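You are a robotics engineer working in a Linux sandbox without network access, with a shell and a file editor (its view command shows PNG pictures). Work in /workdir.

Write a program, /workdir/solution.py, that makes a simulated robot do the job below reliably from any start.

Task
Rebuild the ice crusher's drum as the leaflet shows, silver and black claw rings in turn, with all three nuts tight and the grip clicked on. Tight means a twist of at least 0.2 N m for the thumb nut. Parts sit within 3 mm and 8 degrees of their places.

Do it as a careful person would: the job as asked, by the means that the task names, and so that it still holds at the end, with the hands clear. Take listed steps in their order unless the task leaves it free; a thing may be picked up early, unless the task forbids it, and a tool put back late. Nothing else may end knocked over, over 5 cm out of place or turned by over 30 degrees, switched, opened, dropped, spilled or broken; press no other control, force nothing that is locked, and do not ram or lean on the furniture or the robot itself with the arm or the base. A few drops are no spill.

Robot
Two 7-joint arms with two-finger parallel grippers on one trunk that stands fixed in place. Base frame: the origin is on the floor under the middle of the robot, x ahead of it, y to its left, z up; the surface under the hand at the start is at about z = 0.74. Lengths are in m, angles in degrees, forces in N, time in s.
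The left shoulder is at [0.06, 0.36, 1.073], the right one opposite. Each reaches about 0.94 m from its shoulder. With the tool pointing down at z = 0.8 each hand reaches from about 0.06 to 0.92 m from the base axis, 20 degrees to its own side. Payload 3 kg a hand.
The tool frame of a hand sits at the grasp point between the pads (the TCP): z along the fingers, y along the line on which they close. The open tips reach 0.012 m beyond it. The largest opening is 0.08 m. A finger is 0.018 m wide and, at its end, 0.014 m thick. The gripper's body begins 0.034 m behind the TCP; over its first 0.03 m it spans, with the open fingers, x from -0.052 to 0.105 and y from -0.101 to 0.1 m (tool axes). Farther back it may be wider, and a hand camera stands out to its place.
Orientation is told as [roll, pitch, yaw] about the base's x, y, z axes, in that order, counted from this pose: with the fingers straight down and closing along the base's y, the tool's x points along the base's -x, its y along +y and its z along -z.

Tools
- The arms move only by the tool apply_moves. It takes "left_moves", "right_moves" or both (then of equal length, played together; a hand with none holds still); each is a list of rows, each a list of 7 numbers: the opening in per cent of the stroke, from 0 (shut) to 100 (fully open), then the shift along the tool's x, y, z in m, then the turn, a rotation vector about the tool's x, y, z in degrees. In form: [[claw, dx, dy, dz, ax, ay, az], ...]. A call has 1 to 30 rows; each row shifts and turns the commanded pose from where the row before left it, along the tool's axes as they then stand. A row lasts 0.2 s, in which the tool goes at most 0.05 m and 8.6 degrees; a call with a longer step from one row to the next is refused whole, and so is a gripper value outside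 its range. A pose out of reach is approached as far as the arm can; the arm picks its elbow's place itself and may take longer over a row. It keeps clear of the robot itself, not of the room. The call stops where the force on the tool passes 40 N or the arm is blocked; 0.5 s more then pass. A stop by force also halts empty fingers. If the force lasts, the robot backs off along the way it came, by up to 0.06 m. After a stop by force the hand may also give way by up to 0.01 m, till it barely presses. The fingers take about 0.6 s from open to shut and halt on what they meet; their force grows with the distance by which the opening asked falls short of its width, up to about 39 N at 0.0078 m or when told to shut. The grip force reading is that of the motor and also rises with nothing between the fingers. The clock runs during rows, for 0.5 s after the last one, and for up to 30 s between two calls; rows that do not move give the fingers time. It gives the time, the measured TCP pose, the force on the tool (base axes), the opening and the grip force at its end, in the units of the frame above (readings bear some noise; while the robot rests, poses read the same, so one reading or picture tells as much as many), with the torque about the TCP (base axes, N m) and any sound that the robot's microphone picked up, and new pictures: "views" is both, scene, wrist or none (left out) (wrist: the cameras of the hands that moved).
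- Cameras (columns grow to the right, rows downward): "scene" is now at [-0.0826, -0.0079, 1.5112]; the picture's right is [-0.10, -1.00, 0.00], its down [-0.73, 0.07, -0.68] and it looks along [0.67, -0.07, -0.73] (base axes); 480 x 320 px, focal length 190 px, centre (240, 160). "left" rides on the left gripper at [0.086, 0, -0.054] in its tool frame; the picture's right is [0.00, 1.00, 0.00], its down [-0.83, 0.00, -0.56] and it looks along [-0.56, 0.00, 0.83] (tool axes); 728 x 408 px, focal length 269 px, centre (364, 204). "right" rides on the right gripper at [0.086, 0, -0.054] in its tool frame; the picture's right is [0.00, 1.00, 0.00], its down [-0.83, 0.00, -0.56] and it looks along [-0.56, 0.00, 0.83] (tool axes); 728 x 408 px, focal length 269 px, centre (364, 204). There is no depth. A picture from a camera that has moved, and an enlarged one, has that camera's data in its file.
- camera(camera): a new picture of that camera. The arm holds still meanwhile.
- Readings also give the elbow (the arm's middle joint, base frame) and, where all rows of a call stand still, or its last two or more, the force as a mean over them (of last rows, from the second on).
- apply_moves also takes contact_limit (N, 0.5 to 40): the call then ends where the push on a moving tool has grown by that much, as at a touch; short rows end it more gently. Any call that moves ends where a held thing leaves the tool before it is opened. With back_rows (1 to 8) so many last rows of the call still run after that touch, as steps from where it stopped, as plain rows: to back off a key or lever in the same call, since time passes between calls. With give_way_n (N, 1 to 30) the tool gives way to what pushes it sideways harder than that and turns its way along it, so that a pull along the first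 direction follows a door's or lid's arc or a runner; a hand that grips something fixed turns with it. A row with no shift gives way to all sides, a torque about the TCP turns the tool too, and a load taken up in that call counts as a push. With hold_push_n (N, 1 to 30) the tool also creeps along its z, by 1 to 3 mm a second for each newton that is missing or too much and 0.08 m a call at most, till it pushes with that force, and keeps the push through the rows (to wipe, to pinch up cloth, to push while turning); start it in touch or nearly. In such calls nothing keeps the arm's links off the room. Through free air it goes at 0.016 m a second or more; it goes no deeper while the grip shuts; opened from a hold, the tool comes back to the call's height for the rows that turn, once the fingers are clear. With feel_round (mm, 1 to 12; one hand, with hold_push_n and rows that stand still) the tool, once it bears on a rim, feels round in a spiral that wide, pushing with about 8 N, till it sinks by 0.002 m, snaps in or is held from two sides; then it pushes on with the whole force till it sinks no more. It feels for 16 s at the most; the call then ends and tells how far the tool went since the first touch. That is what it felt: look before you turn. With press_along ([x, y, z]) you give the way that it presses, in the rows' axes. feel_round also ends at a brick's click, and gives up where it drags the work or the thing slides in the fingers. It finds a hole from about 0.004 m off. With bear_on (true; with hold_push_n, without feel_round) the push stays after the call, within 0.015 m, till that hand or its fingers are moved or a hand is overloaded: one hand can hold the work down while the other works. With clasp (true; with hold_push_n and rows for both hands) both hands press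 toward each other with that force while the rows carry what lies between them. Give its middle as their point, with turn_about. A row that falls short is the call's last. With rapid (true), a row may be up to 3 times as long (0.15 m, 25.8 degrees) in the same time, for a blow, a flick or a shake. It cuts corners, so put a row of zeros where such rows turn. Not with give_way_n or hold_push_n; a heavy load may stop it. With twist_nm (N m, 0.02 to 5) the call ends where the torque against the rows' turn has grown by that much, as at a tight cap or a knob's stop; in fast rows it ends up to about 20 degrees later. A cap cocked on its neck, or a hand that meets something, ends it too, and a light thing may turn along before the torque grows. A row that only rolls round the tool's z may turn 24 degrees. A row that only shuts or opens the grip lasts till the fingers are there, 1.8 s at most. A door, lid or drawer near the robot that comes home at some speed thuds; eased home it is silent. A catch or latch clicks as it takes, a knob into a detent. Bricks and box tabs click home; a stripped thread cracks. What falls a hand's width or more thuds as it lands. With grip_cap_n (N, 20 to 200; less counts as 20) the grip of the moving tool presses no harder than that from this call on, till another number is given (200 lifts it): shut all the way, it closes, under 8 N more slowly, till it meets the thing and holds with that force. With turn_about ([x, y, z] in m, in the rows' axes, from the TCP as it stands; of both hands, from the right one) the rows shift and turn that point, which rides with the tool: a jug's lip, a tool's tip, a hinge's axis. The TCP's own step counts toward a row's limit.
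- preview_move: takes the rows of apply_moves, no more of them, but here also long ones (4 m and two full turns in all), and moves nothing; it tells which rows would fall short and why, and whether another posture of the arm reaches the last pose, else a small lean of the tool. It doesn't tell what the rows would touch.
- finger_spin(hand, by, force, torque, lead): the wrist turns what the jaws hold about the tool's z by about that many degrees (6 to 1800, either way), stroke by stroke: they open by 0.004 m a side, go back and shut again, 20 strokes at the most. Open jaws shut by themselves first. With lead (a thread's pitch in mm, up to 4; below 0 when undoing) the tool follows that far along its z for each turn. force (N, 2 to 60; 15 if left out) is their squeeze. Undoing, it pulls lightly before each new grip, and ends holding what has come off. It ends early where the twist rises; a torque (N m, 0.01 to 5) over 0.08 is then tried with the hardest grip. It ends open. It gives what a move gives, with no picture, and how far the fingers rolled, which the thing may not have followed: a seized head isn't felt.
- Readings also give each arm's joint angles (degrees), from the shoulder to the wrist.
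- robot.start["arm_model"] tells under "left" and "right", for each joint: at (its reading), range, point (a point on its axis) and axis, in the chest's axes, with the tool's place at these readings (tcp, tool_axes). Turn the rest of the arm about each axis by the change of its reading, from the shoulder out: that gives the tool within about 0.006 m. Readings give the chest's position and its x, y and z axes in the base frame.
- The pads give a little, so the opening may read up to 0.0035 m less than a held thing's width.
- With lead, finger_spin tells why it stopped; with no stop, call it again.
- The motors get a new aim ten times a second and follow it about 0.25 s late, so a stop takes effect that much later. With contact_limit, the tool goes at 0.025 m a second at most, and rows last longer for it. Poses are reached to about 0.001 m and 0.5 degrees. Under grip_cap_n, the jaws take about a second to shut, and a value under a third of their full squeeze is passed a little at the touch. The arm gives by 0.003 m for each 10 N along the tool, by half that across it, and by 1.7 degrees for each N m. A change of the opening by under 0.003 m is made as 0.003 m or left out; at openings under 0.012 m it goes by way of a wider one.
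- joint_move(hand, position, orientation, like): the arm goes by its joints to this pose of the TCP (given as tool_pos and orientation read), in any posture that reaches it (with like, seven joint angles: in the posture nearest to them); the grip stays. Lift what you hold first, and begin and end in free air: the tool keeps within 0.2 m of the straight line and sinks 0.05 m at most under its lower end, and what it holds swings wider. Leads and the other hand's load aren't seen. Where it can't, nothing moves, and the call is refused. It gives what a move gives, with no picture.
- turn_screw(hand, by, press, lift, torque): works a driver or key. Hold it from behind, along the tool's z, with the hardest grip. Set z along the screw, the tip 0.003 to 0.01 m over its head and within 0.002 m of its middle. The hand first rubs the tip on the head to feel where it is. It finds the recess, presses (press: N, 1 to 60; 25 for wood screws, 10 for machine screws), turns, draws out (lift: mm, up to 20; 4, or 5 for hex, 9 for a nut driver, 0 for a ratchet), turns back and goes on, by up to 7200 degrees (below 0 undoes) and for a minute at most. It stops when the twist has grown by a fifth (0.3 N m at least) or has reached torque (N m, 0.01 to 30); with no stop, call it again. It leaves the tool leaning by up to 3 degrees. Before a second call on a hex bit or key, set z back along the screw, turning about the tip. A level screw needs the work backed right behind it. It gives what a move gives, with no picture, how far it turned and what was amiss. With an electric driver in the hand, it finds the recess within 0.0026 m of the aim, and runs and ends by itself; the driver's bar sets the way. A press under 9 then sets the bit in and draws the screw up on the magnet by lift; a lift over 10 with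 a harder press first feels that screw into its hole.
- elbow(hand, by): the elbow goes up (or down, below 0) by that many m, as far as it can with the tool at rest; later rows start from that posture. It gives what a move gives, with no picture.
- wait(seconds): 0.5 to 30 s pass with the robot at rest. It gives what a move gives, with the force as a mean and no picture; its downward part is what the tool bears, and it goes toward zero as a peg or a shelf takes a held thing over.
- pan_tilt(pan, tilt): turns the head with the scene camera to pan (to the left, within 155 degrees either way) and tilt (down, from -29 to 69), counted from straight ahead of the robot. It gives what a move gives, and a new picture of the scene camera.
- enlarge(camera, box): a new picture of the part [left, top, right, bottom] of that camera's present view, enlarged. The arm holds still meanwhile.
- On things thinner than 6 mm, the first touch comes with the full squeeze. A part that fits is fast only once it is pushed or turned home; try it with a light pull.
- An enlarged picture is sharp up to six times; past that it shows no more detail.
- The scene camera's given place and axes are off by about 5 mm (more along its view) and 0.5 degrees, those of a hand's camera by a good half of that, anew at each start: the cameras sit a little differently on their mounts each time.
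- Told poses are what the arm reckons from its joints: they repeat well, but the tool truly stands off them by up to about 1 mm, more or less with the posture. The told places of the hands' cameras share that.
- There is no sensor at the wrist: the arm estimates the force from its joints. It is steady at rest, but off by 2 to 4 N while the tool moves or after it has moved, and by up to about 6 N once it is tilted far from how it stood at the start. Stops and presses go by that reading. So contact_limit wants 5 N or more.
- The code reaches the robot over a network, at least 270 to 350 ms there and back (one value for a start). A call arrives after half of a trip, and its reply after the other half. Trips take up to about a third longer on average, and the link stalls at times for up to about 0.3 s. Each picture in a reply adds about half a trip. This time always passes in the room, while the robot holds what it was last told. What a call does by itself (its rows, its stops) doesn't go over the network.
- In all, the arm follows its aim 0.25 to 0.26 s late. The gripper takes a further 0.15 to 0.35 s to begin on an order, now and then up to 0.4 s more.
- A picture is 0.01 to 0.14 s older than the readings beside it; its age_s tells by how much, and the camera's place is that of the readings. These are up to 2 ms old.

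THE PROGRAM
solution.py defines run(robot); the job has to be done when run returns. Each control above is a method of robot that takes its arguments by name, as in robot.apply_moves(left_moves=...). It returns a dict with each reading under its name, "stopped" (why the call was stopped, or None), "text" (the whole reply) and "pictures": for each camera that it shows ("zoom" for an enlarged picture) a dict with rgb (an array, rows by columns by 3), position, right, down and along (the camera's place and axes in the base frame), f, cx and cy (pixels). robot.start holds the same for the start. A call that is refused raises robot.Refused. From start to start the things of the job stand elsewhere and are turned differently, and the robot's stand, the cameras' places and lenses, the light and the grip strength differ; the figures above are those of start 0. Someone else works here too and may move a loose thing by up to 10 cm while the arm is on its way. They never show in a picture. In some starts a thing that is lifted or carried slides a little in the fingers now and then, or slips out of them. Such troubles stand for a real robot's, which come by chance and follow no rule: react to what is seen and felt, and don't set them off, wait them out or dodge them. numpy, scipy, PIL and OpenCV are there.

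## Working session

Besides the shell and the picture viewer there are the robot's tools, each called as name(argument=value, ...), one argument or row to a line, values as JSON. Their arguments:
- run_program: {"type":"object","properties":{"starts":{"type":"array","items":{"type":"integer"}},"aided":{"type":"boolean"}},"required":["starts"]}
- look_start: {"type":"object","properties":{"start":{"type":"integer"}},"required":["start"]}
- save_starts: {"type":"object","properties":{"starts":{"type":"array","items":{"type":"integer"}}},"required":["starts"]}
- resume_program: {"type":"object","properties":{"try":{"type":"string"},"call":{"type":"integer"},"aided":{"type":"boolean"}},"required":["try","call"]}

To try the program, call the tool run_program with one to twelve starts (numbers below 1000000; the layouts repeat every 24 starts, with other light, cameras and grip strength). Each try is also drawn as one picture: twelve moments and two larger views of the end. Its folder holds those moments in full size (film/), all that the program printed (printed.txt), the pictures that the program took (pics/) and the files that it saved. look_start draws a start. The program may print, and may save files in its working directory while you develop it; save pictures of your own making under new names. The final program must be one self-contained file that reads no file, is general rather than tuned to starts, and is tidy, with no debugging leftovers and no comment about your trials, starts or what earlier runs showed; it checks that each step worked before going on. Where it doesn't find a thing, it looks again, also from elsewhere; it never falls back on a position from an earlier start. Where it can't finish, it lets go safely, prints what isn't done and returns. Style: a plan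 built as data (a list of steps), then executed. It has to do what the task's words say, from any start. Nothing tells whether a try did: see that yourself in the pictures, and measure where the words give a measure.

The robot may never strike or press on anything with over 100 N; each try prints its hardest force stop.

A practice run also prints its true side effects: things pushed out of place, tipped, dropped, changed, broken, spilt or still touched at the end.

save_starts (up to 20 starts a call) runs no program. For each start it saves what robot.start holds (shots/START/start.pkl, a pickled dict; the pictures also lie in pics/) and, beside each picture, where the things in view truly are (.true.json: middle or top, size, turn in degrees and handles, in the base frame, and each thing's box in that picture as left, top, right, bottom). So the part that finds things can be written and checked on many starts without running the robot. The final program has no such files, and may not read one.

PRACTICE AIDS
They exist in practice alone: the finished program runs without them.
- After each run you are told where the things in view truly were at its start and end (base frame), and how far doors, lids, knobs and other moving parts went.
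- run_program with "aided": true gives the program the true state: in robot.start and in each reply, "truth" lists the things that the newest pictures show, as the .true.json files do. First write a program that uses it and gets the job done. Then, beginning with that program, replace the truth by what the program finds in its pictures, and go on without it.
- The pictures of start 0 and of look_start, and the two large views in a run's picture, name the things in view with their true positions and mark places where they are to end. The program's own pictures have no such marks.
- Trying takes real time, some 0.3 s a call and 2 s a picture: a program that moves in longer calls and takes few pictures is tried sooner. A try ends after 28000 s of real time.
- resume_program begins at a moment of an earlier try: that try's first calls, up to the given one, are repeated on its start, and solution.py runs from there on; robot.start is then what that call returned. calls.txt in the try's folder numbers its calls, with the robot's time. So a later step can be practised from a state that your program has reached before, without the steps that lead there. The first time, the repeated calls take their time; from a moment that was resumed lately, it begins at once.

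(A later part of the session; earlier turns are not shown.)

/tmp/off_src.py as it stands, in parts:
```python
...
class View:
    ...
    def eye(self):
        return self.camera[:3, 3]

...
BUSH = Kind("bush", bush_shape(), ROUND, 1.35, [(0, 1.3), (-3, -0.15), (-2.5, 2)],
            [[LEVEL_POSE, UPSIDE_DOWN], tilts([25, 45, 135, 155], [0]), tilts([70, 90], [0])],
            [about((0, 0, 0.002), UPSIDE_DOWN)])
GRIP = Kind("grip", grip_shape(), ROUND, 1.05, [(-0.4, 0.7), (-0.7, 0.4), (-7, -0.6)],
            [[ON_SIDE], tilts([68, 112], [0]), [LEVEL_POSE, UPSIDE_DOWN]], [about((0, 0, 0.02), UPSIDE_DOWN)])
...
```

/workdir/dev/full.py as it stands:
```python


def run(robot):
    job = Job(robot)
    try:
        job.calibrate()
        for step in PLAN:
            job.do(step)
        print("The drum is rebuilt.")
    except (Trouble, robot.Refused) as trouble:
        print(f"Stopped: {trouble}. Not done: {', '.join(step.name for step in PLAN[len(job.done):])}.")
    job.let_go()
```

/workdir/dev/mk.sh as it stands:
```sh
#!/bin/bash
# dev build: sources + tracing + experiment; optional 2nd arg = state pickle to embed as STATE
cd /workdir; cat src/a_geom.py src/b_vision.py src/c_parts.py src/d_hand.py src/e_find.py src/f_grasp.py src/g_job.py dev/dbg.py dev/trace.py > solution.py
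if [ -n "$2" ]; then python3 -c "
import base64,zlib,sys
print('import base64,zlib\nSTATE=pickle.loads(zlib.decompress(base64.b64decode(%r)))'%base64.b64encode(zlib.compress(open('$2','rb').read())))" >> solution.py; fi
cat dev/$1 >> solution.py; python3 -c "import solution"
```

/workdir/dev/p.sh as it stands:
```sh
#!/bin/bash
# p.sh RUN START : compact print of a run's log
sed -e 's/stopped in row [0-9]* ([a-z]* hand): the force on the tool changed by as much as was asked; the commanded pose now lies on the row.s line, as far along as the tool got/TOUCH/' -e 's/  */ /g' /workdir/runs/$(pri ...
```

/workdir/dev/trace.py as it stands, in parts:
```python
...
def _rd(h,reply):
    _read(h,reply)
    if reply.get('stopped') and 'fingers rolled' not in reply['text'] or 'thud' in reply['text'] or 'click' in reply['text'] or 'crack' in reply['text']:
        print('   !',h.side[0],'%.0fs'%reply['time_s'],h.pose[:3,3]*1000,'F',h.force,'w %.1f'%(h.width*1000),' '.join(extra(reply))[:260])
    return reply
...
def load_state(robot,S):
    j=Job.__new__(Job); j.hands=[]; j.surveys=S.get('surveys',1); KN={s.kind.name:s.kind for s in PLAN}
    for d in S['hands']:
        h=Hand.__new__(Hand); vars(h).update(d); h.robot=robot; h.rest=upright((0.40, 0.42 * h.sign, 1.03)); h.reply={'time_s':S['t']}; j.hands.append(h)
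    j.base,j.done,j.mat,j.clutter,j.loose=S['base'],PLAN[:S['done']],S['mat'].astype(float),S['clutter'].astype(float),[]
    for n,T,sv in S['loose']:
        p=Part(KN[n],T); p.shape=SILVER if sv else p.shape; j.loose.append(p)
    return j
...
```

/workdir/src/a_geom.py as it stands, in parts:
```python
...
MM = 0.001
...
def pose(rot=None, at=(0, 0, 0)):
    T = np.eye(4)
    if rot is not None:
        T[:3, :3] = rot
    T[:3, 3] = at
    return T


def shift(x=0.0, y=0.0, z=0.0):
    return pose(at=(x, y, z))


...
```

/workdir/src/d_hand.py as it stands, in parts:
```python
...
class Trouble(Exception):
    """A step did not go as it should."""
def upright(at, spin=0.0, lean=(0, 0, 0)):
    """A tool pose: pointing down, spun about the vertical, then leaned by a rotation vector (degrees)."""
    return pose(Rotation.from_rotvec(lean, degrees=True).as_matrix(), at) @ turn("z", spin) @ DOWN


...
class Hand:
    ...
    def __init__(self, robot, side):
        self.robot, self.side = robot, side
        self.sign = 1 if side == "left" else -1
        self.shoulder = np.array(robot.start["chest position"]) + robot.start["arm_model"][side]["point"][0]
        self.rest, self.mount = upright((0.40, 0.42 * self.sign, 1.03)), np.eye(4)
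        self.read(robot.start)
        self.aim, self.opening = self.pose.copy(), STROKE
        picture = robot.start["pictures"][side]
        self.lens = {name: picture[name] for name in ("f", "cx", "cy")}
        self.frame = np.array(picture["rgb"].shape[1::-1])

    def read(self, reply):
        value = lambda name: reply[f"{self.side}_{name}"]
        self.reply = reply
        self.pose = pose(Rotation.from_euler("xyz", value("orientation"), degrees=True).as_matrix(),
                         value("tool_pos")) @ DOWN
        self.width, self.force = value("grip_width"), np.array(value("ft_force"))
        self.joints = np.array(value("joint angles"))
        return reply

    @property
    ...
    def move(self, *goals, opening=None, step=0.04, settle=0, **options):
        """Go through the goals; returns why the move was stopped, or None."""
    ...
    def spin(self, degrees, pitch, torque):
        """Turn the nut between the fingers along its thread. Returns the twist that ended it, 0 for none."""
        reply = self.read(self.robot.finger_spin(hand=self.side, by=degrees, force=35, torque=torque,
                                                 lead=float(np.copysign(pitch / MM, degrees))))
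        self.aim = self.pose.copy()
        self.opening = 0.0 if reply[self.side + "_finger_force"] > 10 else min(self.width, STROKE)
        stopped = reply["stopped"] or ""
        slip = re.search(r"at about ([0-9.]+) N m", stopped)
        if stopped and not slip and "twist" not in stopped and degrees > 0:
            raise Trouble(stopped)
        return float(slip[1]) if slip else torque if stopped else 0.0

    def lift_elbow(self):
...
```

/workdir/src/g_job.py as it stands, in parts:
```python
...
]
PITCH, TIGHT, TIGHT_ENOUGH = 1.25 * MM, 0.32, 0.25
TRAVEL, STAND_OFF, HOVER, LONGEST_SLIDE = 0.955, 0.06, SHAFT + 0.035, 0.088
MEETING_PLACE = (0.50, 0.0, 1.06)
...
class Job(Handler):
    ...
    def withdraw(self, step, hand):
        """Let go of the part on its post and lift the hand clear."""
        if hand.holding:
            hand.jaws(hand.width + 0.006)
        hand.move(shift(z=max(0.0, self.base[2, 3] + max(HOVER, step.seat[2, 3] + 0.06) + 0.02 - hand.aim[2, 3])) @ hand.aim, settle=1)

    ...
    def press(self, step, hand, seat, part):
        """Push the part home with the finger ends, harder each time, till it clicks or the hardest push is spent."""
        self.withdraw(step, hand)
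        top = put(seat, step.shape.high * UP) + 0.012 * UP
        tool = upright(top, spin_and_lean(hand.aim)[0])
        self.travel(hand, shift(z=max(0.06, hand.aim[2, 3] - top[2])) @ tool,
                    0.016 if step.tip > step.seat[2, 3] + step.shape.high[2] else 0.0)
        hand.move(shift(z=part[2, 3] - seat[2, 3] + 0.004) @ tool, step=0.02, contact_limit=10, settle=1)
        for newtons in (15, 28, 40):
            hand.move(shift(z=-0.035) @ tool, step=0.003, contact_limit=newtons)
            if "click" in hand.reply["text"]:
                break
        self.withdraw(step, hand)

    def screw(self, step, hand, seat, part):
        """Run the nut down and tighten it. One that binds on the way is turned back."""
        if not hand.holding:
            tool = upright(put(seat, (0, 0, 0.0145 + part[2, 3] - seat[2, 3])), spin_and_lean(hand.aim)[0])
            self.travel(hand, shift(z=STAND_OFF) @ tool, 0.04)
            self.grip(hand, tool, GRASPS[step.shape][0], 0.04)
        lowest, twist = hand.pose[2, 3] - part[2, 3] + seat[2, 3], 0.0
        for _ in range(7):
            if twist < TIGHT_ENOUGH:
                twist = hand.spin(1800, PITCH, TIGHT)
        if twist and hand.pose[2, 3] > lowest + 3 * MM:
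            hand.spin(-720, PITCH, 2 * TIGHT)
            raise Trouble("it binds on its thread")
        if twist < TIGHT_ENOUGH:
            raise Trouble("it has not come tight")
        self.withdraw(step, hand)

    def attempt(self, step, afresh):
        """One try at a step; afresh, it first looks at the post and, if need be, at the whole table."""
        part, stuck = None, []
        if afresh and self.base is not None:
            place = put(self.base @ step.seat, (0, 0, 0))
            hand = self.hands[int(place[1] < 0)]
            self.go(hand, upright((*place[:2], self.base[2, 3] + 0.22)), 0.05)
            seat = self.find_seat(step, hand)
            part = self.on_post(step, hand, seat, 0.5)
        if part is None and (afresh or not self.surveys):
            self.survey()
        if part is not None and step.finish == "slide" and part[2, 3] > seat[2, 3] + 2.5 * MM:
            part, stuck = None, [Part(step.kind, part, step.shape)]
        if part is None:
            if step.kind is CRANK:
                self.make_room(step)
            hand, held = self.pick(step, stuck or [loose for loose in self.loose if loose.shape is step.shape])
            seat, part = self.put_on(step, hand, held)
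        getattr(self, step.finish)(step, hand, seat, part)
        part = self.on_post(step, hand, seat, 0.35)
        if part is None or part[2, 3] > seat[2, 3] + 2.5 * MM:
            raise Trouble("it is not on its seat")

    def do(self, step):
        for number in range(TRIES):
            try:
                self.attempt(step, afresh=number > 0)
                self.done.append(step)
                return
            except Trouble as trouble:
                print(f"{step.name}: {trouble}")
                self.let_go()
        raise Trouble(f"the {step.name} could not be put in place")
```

resume_program(
  try="017_start4",
  call=324,
  aided=true,
)

```text
start 4: the program ran to its end; ended at 1409 s after 138 calls; force stops 0; side effects: none; picture: runs/019_start4/film.png
truly, at the start (base frame, m): silver claw ring middle [0.554, 0.28, 0.759], turned -33.0 degrees; comb piece middle [0.562, -0.259, 0.759], turned -87.0 degrees; black claw ring middle [0.651, 0.09, 0.759], turned 109.0 degrees; comb piece middle [0.564, -0.331, 0.759], turned -94.0 degrees; silver claw ring middle [0.784, 0.301, 0.759], turned 130.0 degrees; comb piece middle [0.464, -0.312, 0.747], turned 55.0 degrees; black claw ring middle [0.524, 0.162, 0.759], turned 63.0 degrees; comb piece middle [0.668, -0.331, 0.759], turned -88.0 degrees; silver claw ring middle [0.78, 0.193, 0.759], turned -99.0 degrees; comb piece middle [0.772, -0.259, 0.759], turned -86.0 degrees; black claw ring middle [0.668, 0.189, 0.759], turned 93.0 degrees; comb piece middle [0.774, -0.331, 0.759], turned -93.0 degrees; top plate middle [0.763, -0.179, 0.757], turned -90.0 degrees; brass bush middle [0.469, -0.086, 0.751], turned -117.0 degrees; crank arm middle [0.513,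 0.01, 0.766], turned -133.0 degrees; thumb nut middle [0.584, -0.143, 0.758], turned 3.0 degrees
truly, at the end (base frame, m): silver claw ring middle [0.708, -0.036, 0.801], turned -150.0 degrees; comb piece middle [0.707, -0.072, 0.801], turned -90.0 degrees; black claw ring middle [0.708, -0.036, 0.815], turned 90.0 degrees; comb piece middle [0.707, -0.072, 0.829], turned -90.0 degrees; silver claw ring middle [0.708, -0.036, 0.829], turned -30.0 degrees; comb piece middle [0.707, -0.072, 0.815], turned -90.0 degrees; black claw ring middle [0.708, -0.037, 0.843], turned 90.0 degrees; comb piece middle [0.707, -0.072, 0.843], turned -90.0 degrees; silver claw ring middle [0.708, -0.036, 0.773], turned -90.0 degrees; comb piece middle [0.708, -0.073, 0.773], turned -90.0 degrees; black claw ring middle [0.707, -0.036, 0.787], turned 90.0 degrees; comb piece middle [0.708, -0.073, 0.787], turned -90.0 degrees; top plate middle [0.707, -0.054, 0.855], turned -90.0 degrees; brass bush middle [0.708, -0.036, 0.862], turned -117.0 degrees; crank arm middle [0.508, 0.011, 0.765], turned -128.0 degrees; thumb nut middle [0.678, -0.083, 0.866], turned 141.0 degrees
  base 0.65 [708.45 -36.94 765.01   0.14   0.12 -90.36]
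free [-0.16, 0.05, 0.0] [164.0]
held [-0.05, 0.12, -0.05] 29.5 [164.0]
TORQUE 31.9/[166.0]:-0.07 33.9/[168.0]:-0.14 36.1/[170.0]:-0.21 38.1/[172.0]:-0.20 39.7/[173.0]:-0.21 41.8/[175.0]:-0.13 47.8/[-179.0]:-0.15 53.9/[-173.0]:-0.11 60.0/[-167.0]:-0.13 65.9/[-161.0]:-0.16 72.0/[-155.0]:-0.21 78.0/[-149.0]:-0.24
TORQUE 72.1/[-152.0]:-0.06 66.4/[-157.0]:0.00 60.1/[-163.0]:0.12 54.3/[-169.0]:0.14 51.2/[-172.0]:0.11 48.2/[-175.0]:0.12 45.2/[-178.0]:0.15 42.3/[180.0]:0.02 39.3/[177.0]:0.05 36.2/[174.0]:0.03 33.3/[171.0]:-0.01 30.3/[168.0]:0.04 27.5/[165.0]:-0.01 24.4/[163.0]:0.10 18.3/[162.0]:0.12 12.5/[161.0]:-0.05 6.2/[160.0]:-0.12 0.2/[160.0]:-0.06 -5.7/[160.0]:0.17 -11.6/[159.0]:0.07
TORQUE 31.4/[160.0]:-0.19 33.5/[162.0]:-0.26 35.6/[164.0]:-0.34 37.6/[166.0]:-0.16 39.3/[167.0]:-0.26 47.5/[175.0]:-0.20 55.5/[-177.0]:-0.24 63.6/[-169.0]:-0.28 71.7/[-161.0]:-0.24 79.7/[-153.0]:-0.15 87.4/[-146.0]:-0.20 95.6/[-137.0]:-0.20 103.4/[-131.0]:-0.14
   spin 1222s [678.  -84.8 874. ] [-0.28, 0.11, -0.09] fingers rolled: 2.0 strokes: 2 stopped: the twist at the wrist rose to the torque asked for
0.2 [-131.0]
   spin 1234s [677.9 -84.9 873.9] [-0.22, 0.08, -0.2] fingers rolled: 2.0 strokes: 2 stopped: the twist at the wrist rose to the torque asked for
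0.25 [-136.0]
   spin 1247s [677.7 -85.  873.8] [-0.14, 0.08, -0.17] fingers rolled: 2.0 strokes: 2 stopped: the twist at the wrist rose to the torque asked for
0.32 [-144.0]
   spin 1260s [677.5 -84.7 873.7] [0.02, 0.02, -0.11] fingers rolled: 1.0 strokes: 2 stopped: the twist at the wrist rose to the torque asked for
0.32 [-153.0]
   spin 1274s [677.  -84.5 873.8] [-0.14, 0.06, -0.11] fingers rolled: 17.0 strokes: 2 stopped: the twist at the wrist rose to the torque asked for
0.4 [178.0]
   spin 1333s [678.1 -83.1 873.6] [0.01, 0.15, -0.05] fingers rolled: 720.0 strokes: 6
0.6 [142.0]
   spin 1384s [677.5 -83.8 873.8] [0.12, 0.06, -0.1] fingers rolled: 504.0 strokes: 6 stopped: it turns too hard, or the strokes slip, at about 0.54 N m
1.0 [130.0]
TORQUE 32.1/[131.0]:-0.26 34.1/[132.0]:-0.24 36.1/[134.0]:-0.09 38.1/[135.0]:-0.09 40.1/[136.0]:-0.13 48.0/[137.0]:-0.15 56.3/[138.0]:-0.01 64.1/[139.0]:-0.12 72.1/[141.0]:-0.15
```

```bash
cd /workdir && dev/p.sh 19 4 900
```

```text
 base 0.65 [708.45 -36.94 765.01 0.14 0.12 -90.36]
free [-0.16, 0.05, 0.0] [164.0]
held [-0.05, 0.12, -0.05] 29.5 [164.0]
TORQUE 31.9/[166.0]:-0.07 33.9/[168.0]:-0.14 36.1/[170.0]:-0.21 38.1/[172.0]:-0.20 39.7/[173.0]:-0.21 41.8/[175.0]:-0.13 47.8/[-179.0]:-0.15 53.9/[-173.0]:-0.11 60.0/[-167.0]:-0.13 65.9/[-161.0]:-0.16 72.0/[-155.0]:-0.21 78.0/[-149.0]:-0.24
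TORQUE 72.1/[-152.0]:-0.06 66.4/[-157.0]:0.00 60.1/[-163.0]:0.12 54.3/[-169.0]:0.14 51.2/[-172.0]:0.11 48.2/[-175.0]:0.12 45.2/[-178.0]:0.15 42.3/[180.0]:0.02 39.3/[177.0]:0.05 36.2/[174.0]:0.03 33.3/[171.0]:-0.01 30.3/[168.0]:0.04 27.5/[165.0]:-0.01 24.4/[163.0]:0.10 18.3/[162.0]:0.12 12.5/[161.0]:-0.05 6.2/[160.0]:-0.12 0.2/[160.0]:-0.06 -5.7/[160.0]:0.17 -11.6/[159.0]:0.07
TORQUE 31.4/[160.0]:-0.19 33.5/[162.0]:-0.26 35.6/[164.0]:-0.34 37.6/[166.0]:-0.16 39.3/[167.0]:-0.26 47.5/[175.0]:-0.20 55.5/[-177.0]:-0.24 63.6/[-169.0]:-0.28 71.7/[-161.0]:-0.24 79.7/[-153.0]:-0.15 87.4/[-146.0]:-0.20 95.6/[-137.0]:-0.20 103.4/[-131.0]:-0.14
 spin 1222s [678. -84.8 874. ] [-0.28, 0.11, -0.09] fingers rolled: 2.0 strokes: 2 stopped: the twist at the wrist rose to the torque asked for
0.2 [-131.0]
 spin 1234s [677.9 -84.9 873.9] [-0.22, 0.08, -0.2] fingers rolled: 2.0 strokes: 2 stopped: the twist at the wrist rose to the torque asked for
0.25 [-136.0]
 spin 1247s [677.7 -85. 873.8] [-0.14, 0.08, -0.17] fingers rolled: 2.0 strokes: 2 stopped: the twist at the wrist rose to the torque asked for
0.32 [-144.0]
 spin 1260s [677.5 -84.7 873.7] [0.02, 0.02, -0.11] fingers rolled: 1.0 strokes: 2 stopped: the twist at the wrist rose to the torque asked for
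0.32 [-153.0]
 spin 1274s [677. -84.5 873.8] [-0.14, 0.06, -0.11] fingers rolled: 17.0 strokes: 2 stopped: the twist at the wrist rose to the torque asked for
0.4 [178.0]
 spin 1333s [678.1 -83.1 873.6] [0.01, 0.15, -0.05] fingers rolled: 720.0 strokes: 6
0.6 [142.0]
 spin 1384s [677.5 -83.8 873.8] [0.12, 0.06, -0.1] fingers rolled: 504.0 strokes: 6 stopped: it turns too hard, or the strokes slip, at about 0.54 N m
1.0 [130.0]
TORQUE 32.1/[131.0]:-0.26 34.1/[132.0]:-0.24 36.1/[134.0]:-0.09 38.1/[135.0]:-0.09 40.1/[136.0]:-0.13 48.0/[137.0]:-0.15 56.3/[138.0]:-0.01 64.1/[139.0]:-0.12 72.1/[141.0]:-0.15
```

```bash
cd /workdir && grep -h -o "heard: [a-z, ]*" runs/*/printed.txt | cut -c1-24 | sort | uniq -c; grep -h -B3 -A6 "bush" runs/01[3-7]*/printed.txt | cut -c1-170 | head -70; cat src/a_geom.py | head -90
```

```text
      1 heard: snap stopped in r
      1 heard: thud
  inhand 0.92 [-0.76  0.53  0.5   0.19  0.07 -1.07] w 19.9
  base 0.74 [707.87 -36.56 765.21  -0.09  -0.04 -89.96]
  check 0.84 [ 0.6   0.14  0.33 -0.02  0.11 -0.04]
490s bush: right at [469.14 -86.41 759.97] spin 74 [-0.04 -0.23] in part [ 0.   0.  11.5] lean 0 open 40 crowd 0.0
  inspect 0.95 [469.12 -87.93 748.8    0.15   0.13  -3.33] 
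  inhand 0.96 [0.6  1.15 0.3  0.08 0.27 0.18] w 27.3
  base 0.64 [707.76 -36.6  765.23  -0.2    0.06 -89.93]
   ! r 513s [708.  -37.  876.4] F [ 0.4 -0.2  1.8] w 26.9 stopped in row 12 (right hand): the force on the tool changed by as much as was asked; the commanded pose now li
  check 0.41 [ 0.95  0.46  1.78 -0.13 -0.13 -0.09]
516s first rod nut: right at [ 563.09 -199.76  766.2 ] spin 64 [-0.    0.11] in part [ 0.  0. 14.] lean 0 open 39 crowd 0.0
--
490s bush: right at [469.14 -86.41 759.97] spin 74 [-0.04 -0.23] in part [ 0.   0.  11.5] lean 0 open 40 crowd 0.0
  inspect 0.96 [469.12 -87.74 748.61   0.14   0.12  -2.75] 
  inhand 0.95 [ 0.11  0.75  0.33 -0.17 -1.25  0.34] w 26.9
  base 0.69 [707.63 -36.9  765.35  -0.18   0.02 -89.95]
104 512.6 [708.  -37.2 880.6   1.    0.2  75. ] F [-1.6  2.9  2.2] T [-0.2, 0.19, -0.07] w 26.9 30.4 []
102 102.1 [-0.4  1.8  1.4] []
100 101.1 [-2.6  2.3  3.1] []
--
490s bush: right at [469.14 -86.41 759.97] spin 74 [-0.04 -0.23] in part [ 0.   0.  11.5] lean 0 open 40 crowd 0.0
  inspect 0.92 [468.83 -87.89 748.78   0.19   0.16  -2.17] 
  inhand 0.93 [ 0.49  1.18  0.19 -0.15 -0.47  0.55] w 26.9
  base 0.69 [707.66 -36.6  765.13  -0.19   0.05 -89.93]
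   ! short r 513s [708.  -36.7 875.9   0.5  -0.1  75.2] goal [707.73 -37.67 873.18   0.58   0.02  75.01] [ 13.   45.4  17.5  82.  -14.6  55.1 -41.1] 
  on post at 99.8
   ! r 525s [708.3 -36.2 885.6] F [ 0.2 -0.2  2. ] w 16.0 stopped in row 7 (right hand): the force on the tool changed by as much as was asked; the commanded pose now lie
import heapq
import re
from functools import cached_property
from typing import NamedTuple

import cv2
import numpy as np
from scipy.spatial import cKDTree
from scipy.spatial.transform import Rotation

MM = 0.001
SHARP = np.cos(np.radians(22))
UP = np.array([0.0, 0.0, 1.0])


# ---------------------------------------------------------------- poses

def unit(v):
    v = np.asarray(v, float)
    return v / np.maximum(np.linalg.norm(v, axis=-1, keepdims=True), 1e-12)


def pose(rot=None, at=(0, 0, 0)):
    T = np.eye(4)
    if rot is not None:
        T[:3, :3] = rot
    T[:3, 3] = at
    return T


def shift(x=0.0, y=0.0, z=0.0):
    return pose(at=(x, y, z))


def turn(axis, degrees):
    return pose(Rotation.from_euler(axis, degrees, degrees=True).as_matrix())


def inv(T):
    return pose(T[:3, :3].T, -T[:3, :3].T @ T[:3, 3])


def put(T, points):
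    return np.asarray(points, float) @ T[:3, :3].T + T[:3, 3]


def rotvec(R):
    return Rotation.from_matrix(R[:3, :3]).as_rotvec()


def nudged(T, step):
    """T shifted by step[:3] and turned by step[3:] about its own origin, in the outer axes."""
    return pose(Rotation.from_rotvec(step[3:6]).as_matrix() @ T[:3, :3], T[:3, 3] + step[:3])


def gap(T, S):
    """The step that takes S to T."""
    return np.r_[T[:3, 3] - S[:3, 3], rotvec(T[:3, :3] @ S[:3, :3].T)]


def apart(T, S):
    """Distance in m and angle in degrees between two poses."""
    step = gap(T, S)
    return np.linalg.norm(step[:3]), np.degrees(np.linalg.norm(step[3:]))


def angle(a, b):
    return np.degrees(np.arccos(np.clip(unit(a) @ unit(b), -1, 1)))


def heading(v):
    return np.degrees(np.arctan2(v[1], v[0]))


def wrap(degrees, period=360.0):
    return (degrees + period / 2) % period - period / 2


def scattered(points, count):
    """Indices of so many points, spread as far apart as can be."""
    chosen, distance = [], np.linalg.norm(points - points.mean(0), axis=1)
    for _ in range(count):
        chosen.append(distance.argmax())
        distance = np.minimum(distance, np.linalg.norm(points - points[chosen[-1]], axis=1))
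    return np.array(chosen)


def spread(shift_mm, tilt, spin=None, rise_mm=None):
    """Standard deviations of a pose, from mm and degrees."""
    rise_mm = shift_mm if rise_mm is None else rise_mm
```

```bash
cd /workdir && python3 - <<'E'
import re
def sub(path,a,b):
    s=open(path).read(); assert s.count(a)==1,(path,a,s.count(a)); open(path,'w').write(s.replace(a,b))
sub('src/d_hand.py','''        self.rest, self.mount = upright((0.40, 0.42 * self.sign, 1.03)), np.eye(4)
''','''        self.rest, self.mount, self.clicked = upright((0.40, 0.42 * self.sign, 1.03)), np.eye(4), False
''')
sub('src/d_hand.py','''        self.joints = np.array(value("joint angles"))
''','''        self.joints = np.array(value("joint angles"))
        self.clicked |= bool(re.search(r"heard:.*(snap|click)", reply["text"]))
''')
sub('src/d_hand.py','''        """Turn the nut between the fingers along its thread. Returns the twist that ended it, 0 for none."""
        reply = self.read(self.robot.finger_spin(hand=self.side, by=degrees, force=35, torque=torque,
                                                 lead=float(np.copysign(pitch / MM, degrees))))
''','''        """Turn the nut between the fingers along its thread.

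        Returns the twist that ended it (0 for none) and how far the fingers rolled without the nut sinking."""
        height = self.pose[2, 3]
        reply = self.read(self.robot.finger_spin(hand=self.side, by=degrees, force=40, torque=torque,
                                                 lead=float(np.copysign(pitch / MM, degrees))))
''')
sub('src/d_hand.py','''        return float(slip[1]) if slip else torque if stopped else 0.0
''','''        idle = reply["fingers rolled"] - (height - self.pose[2, 3]) / pitch * 360
        return float(slip[1]) if slip else torque if stopped else 0.0, idle
''')
sub('src/g_job.py','''PITCH, TIGHT, TIGHT_ENOUGH = 1.25 * MM, 0.32, 0.25
''','''PITCH, SNUG, TIGHT, HARDEST_TWIST = 1.25 * MM, 0.32, 0.45, 0.7
PUSHES = ((15, 0.003), (28, 0.003), (40, 0.003), (40, 0.005))   # the force in N, and the step that sets the speed
''')
sub('src/g_job.py','''        """Push the part home with the finger ends, harder each time, till it clicks or the hardest push is spent."""
''','''        """Push the part home with the finger ends, harder each time. The grip has to click; the bush makes no sound."""
''')
sub('src/g_job.py','''        for newtons in (15, 28, 40):
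            hand.move(shift(z=-0.035) @ tool, step=0.003, contact_limit=newtons)
            if "click" in hand.reply["text"]:
                break
        self.withdraw(step, hand)
''','''        clicked = lambda: step.kind is GRIP and any(either.clicked for either in self.hands)
        for newtons, speed in PUSHES:
            hand.move(shift(z=-0.035) @ tool, step=speed, contact_limit=newtons)
            if clicked() or step.kind is BUSH and newtons == 40 and hand.pose[2, 3] < top[2] + 3 * MM:
                break
        self.withdraw(step, hand)
        if step.kind is GRIP and not clicked():
            raise Trouble("it has not clicked")
''')
s=open('src/g_job.py').read()
a=s.index('        lowest, twist = hand.pose[2, 3] - part[2, 3] + seat[2, 3], 0.0'); b=s.index('    def attempt(self')
s=s[:a]+'''        lowest, stops = hand.pose[2, 3] - part[2, 3] + seat[2, 3], 0
        for _ in range(7):
            twist, idle = hand.spin(1800, PITCH, SNUG + 0.06 * stops)
            stops += bool(twist) or idle > 500
            if stops > (0 if hand.pose[2, 3] < lowest + 2.5 * MM else 2):
                break
        if hand.pose[2, 3] > lowest + 3 * MM:
            hand.spin(-720, PITCH, HARDEST_TWIST)
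            raise Trouble("it does not run down its thread")
        slipped = 0.0
        for _ in range(5):
            twist, idle = hand.spin(450, PITCH, HARDEST_TWIST)
            slipped += idle
            if twist > TIGHT or slipped > 250:
                return self.withdraw(step, hand)
        raise Trouble("it has not come tight")

'''+s[b:]
s=s.replace('''        """Run the nut down and tighten it. One that binds on the way is turned back."""''','''        """Run the nut down, then tighten it till the twist is there or the hardest grip slips on it."""''')
s=s.replace('''    def do(self, step):
        for number''','''    def do(self, step):
        for hand in self.hands:
            hand.clicked = False
        for number''')
open('src/g_job.py','w').write(s)
sub('dev/trace.py',"or 'click' in reply['text']","or 'heard' in reply['text']")
sub('dev/trace.py',"vars(h).update(d);","h.clicked=False; vars(h).update(d);")
E
grep -n "fingers rolled" -r dev/*.py | head; python3 - <<'E'
import pickle
d=pickle.load(open('/workdir/shots/4/start.pkl','rb')); print(d.keys())
E
grep -rh "fingers rolled" runs/*/printed.txt | head -3 | cut -c1-400
```

```text
dev/trace.py:52:    if reply.get('stopped') and 'fingers rolled' not in reply['text'] or 'thud' in reply['text'] or 'heard' in reply['text'] or 'crack' in reply['text']:
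dict_keys(['stopped', 'text', 'time_s', 'left_tool_pos', 'left_orientation', 'left_ft_force', 'left_torque', 'left_grip_width', 'left_finger_force', 'left_joint angles', 'left_elbow', 'right_tool_pos', 'right_orientation', 'right_ft_force', 'right_torque', 'right_grip_width', 'right_finger_force', 'right_joint angles', 'right_elbow', 'chest position', 'chest axes', 'head pan, tilt', 'pictures', 'arm_model'])
spin 604.2 [738.2 -82.6 878.1  -1.1  -0.6 -90.2] F [ 0.4 -0.4 -0.7] T [-0.26, 0.11, 0.01] w 41.0 0.1 ['fingers rolled: 1050.0', 'strokes: 7']
spin 667.6 [738.1 -82.8 875.4  -1.3  -0.2 -90.7] F [ 1.1 -1.4  0.5] T [0.03, 0.16, -0.07] w 40.6 0.0 ['fingers rolled: 900.0', 'strokes: 6']
spin 730.9 [737.7 -82.7 874.9  -0.8  -0.1 -97.5] F [ 0.4  0.  -0.1] T [-0.05, 0.03, -0.08] w 40.6 0.0 ['fingers rolled: 720.0', 'strokes: 5']
```

```bash
cd /workdir && python3 - <<'E'
def sub(path,a,b):
    s=open(path).read(); assert s.count(a)==1,(path,a,s.count(a)); open(path,'w').write(s.replace(a,b))
sub('src/d_hand.py','''        idle = reply["fingers rolled"] - (height''','''        rolled = re.search(r"fingers rolled: -?([0-9.]+)", reply["text"])
        idle = (float(rolled[1]) if rolled else 0.0) - (height''')
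E
dev/mk.sh full.py
```

```text
(no output)
```

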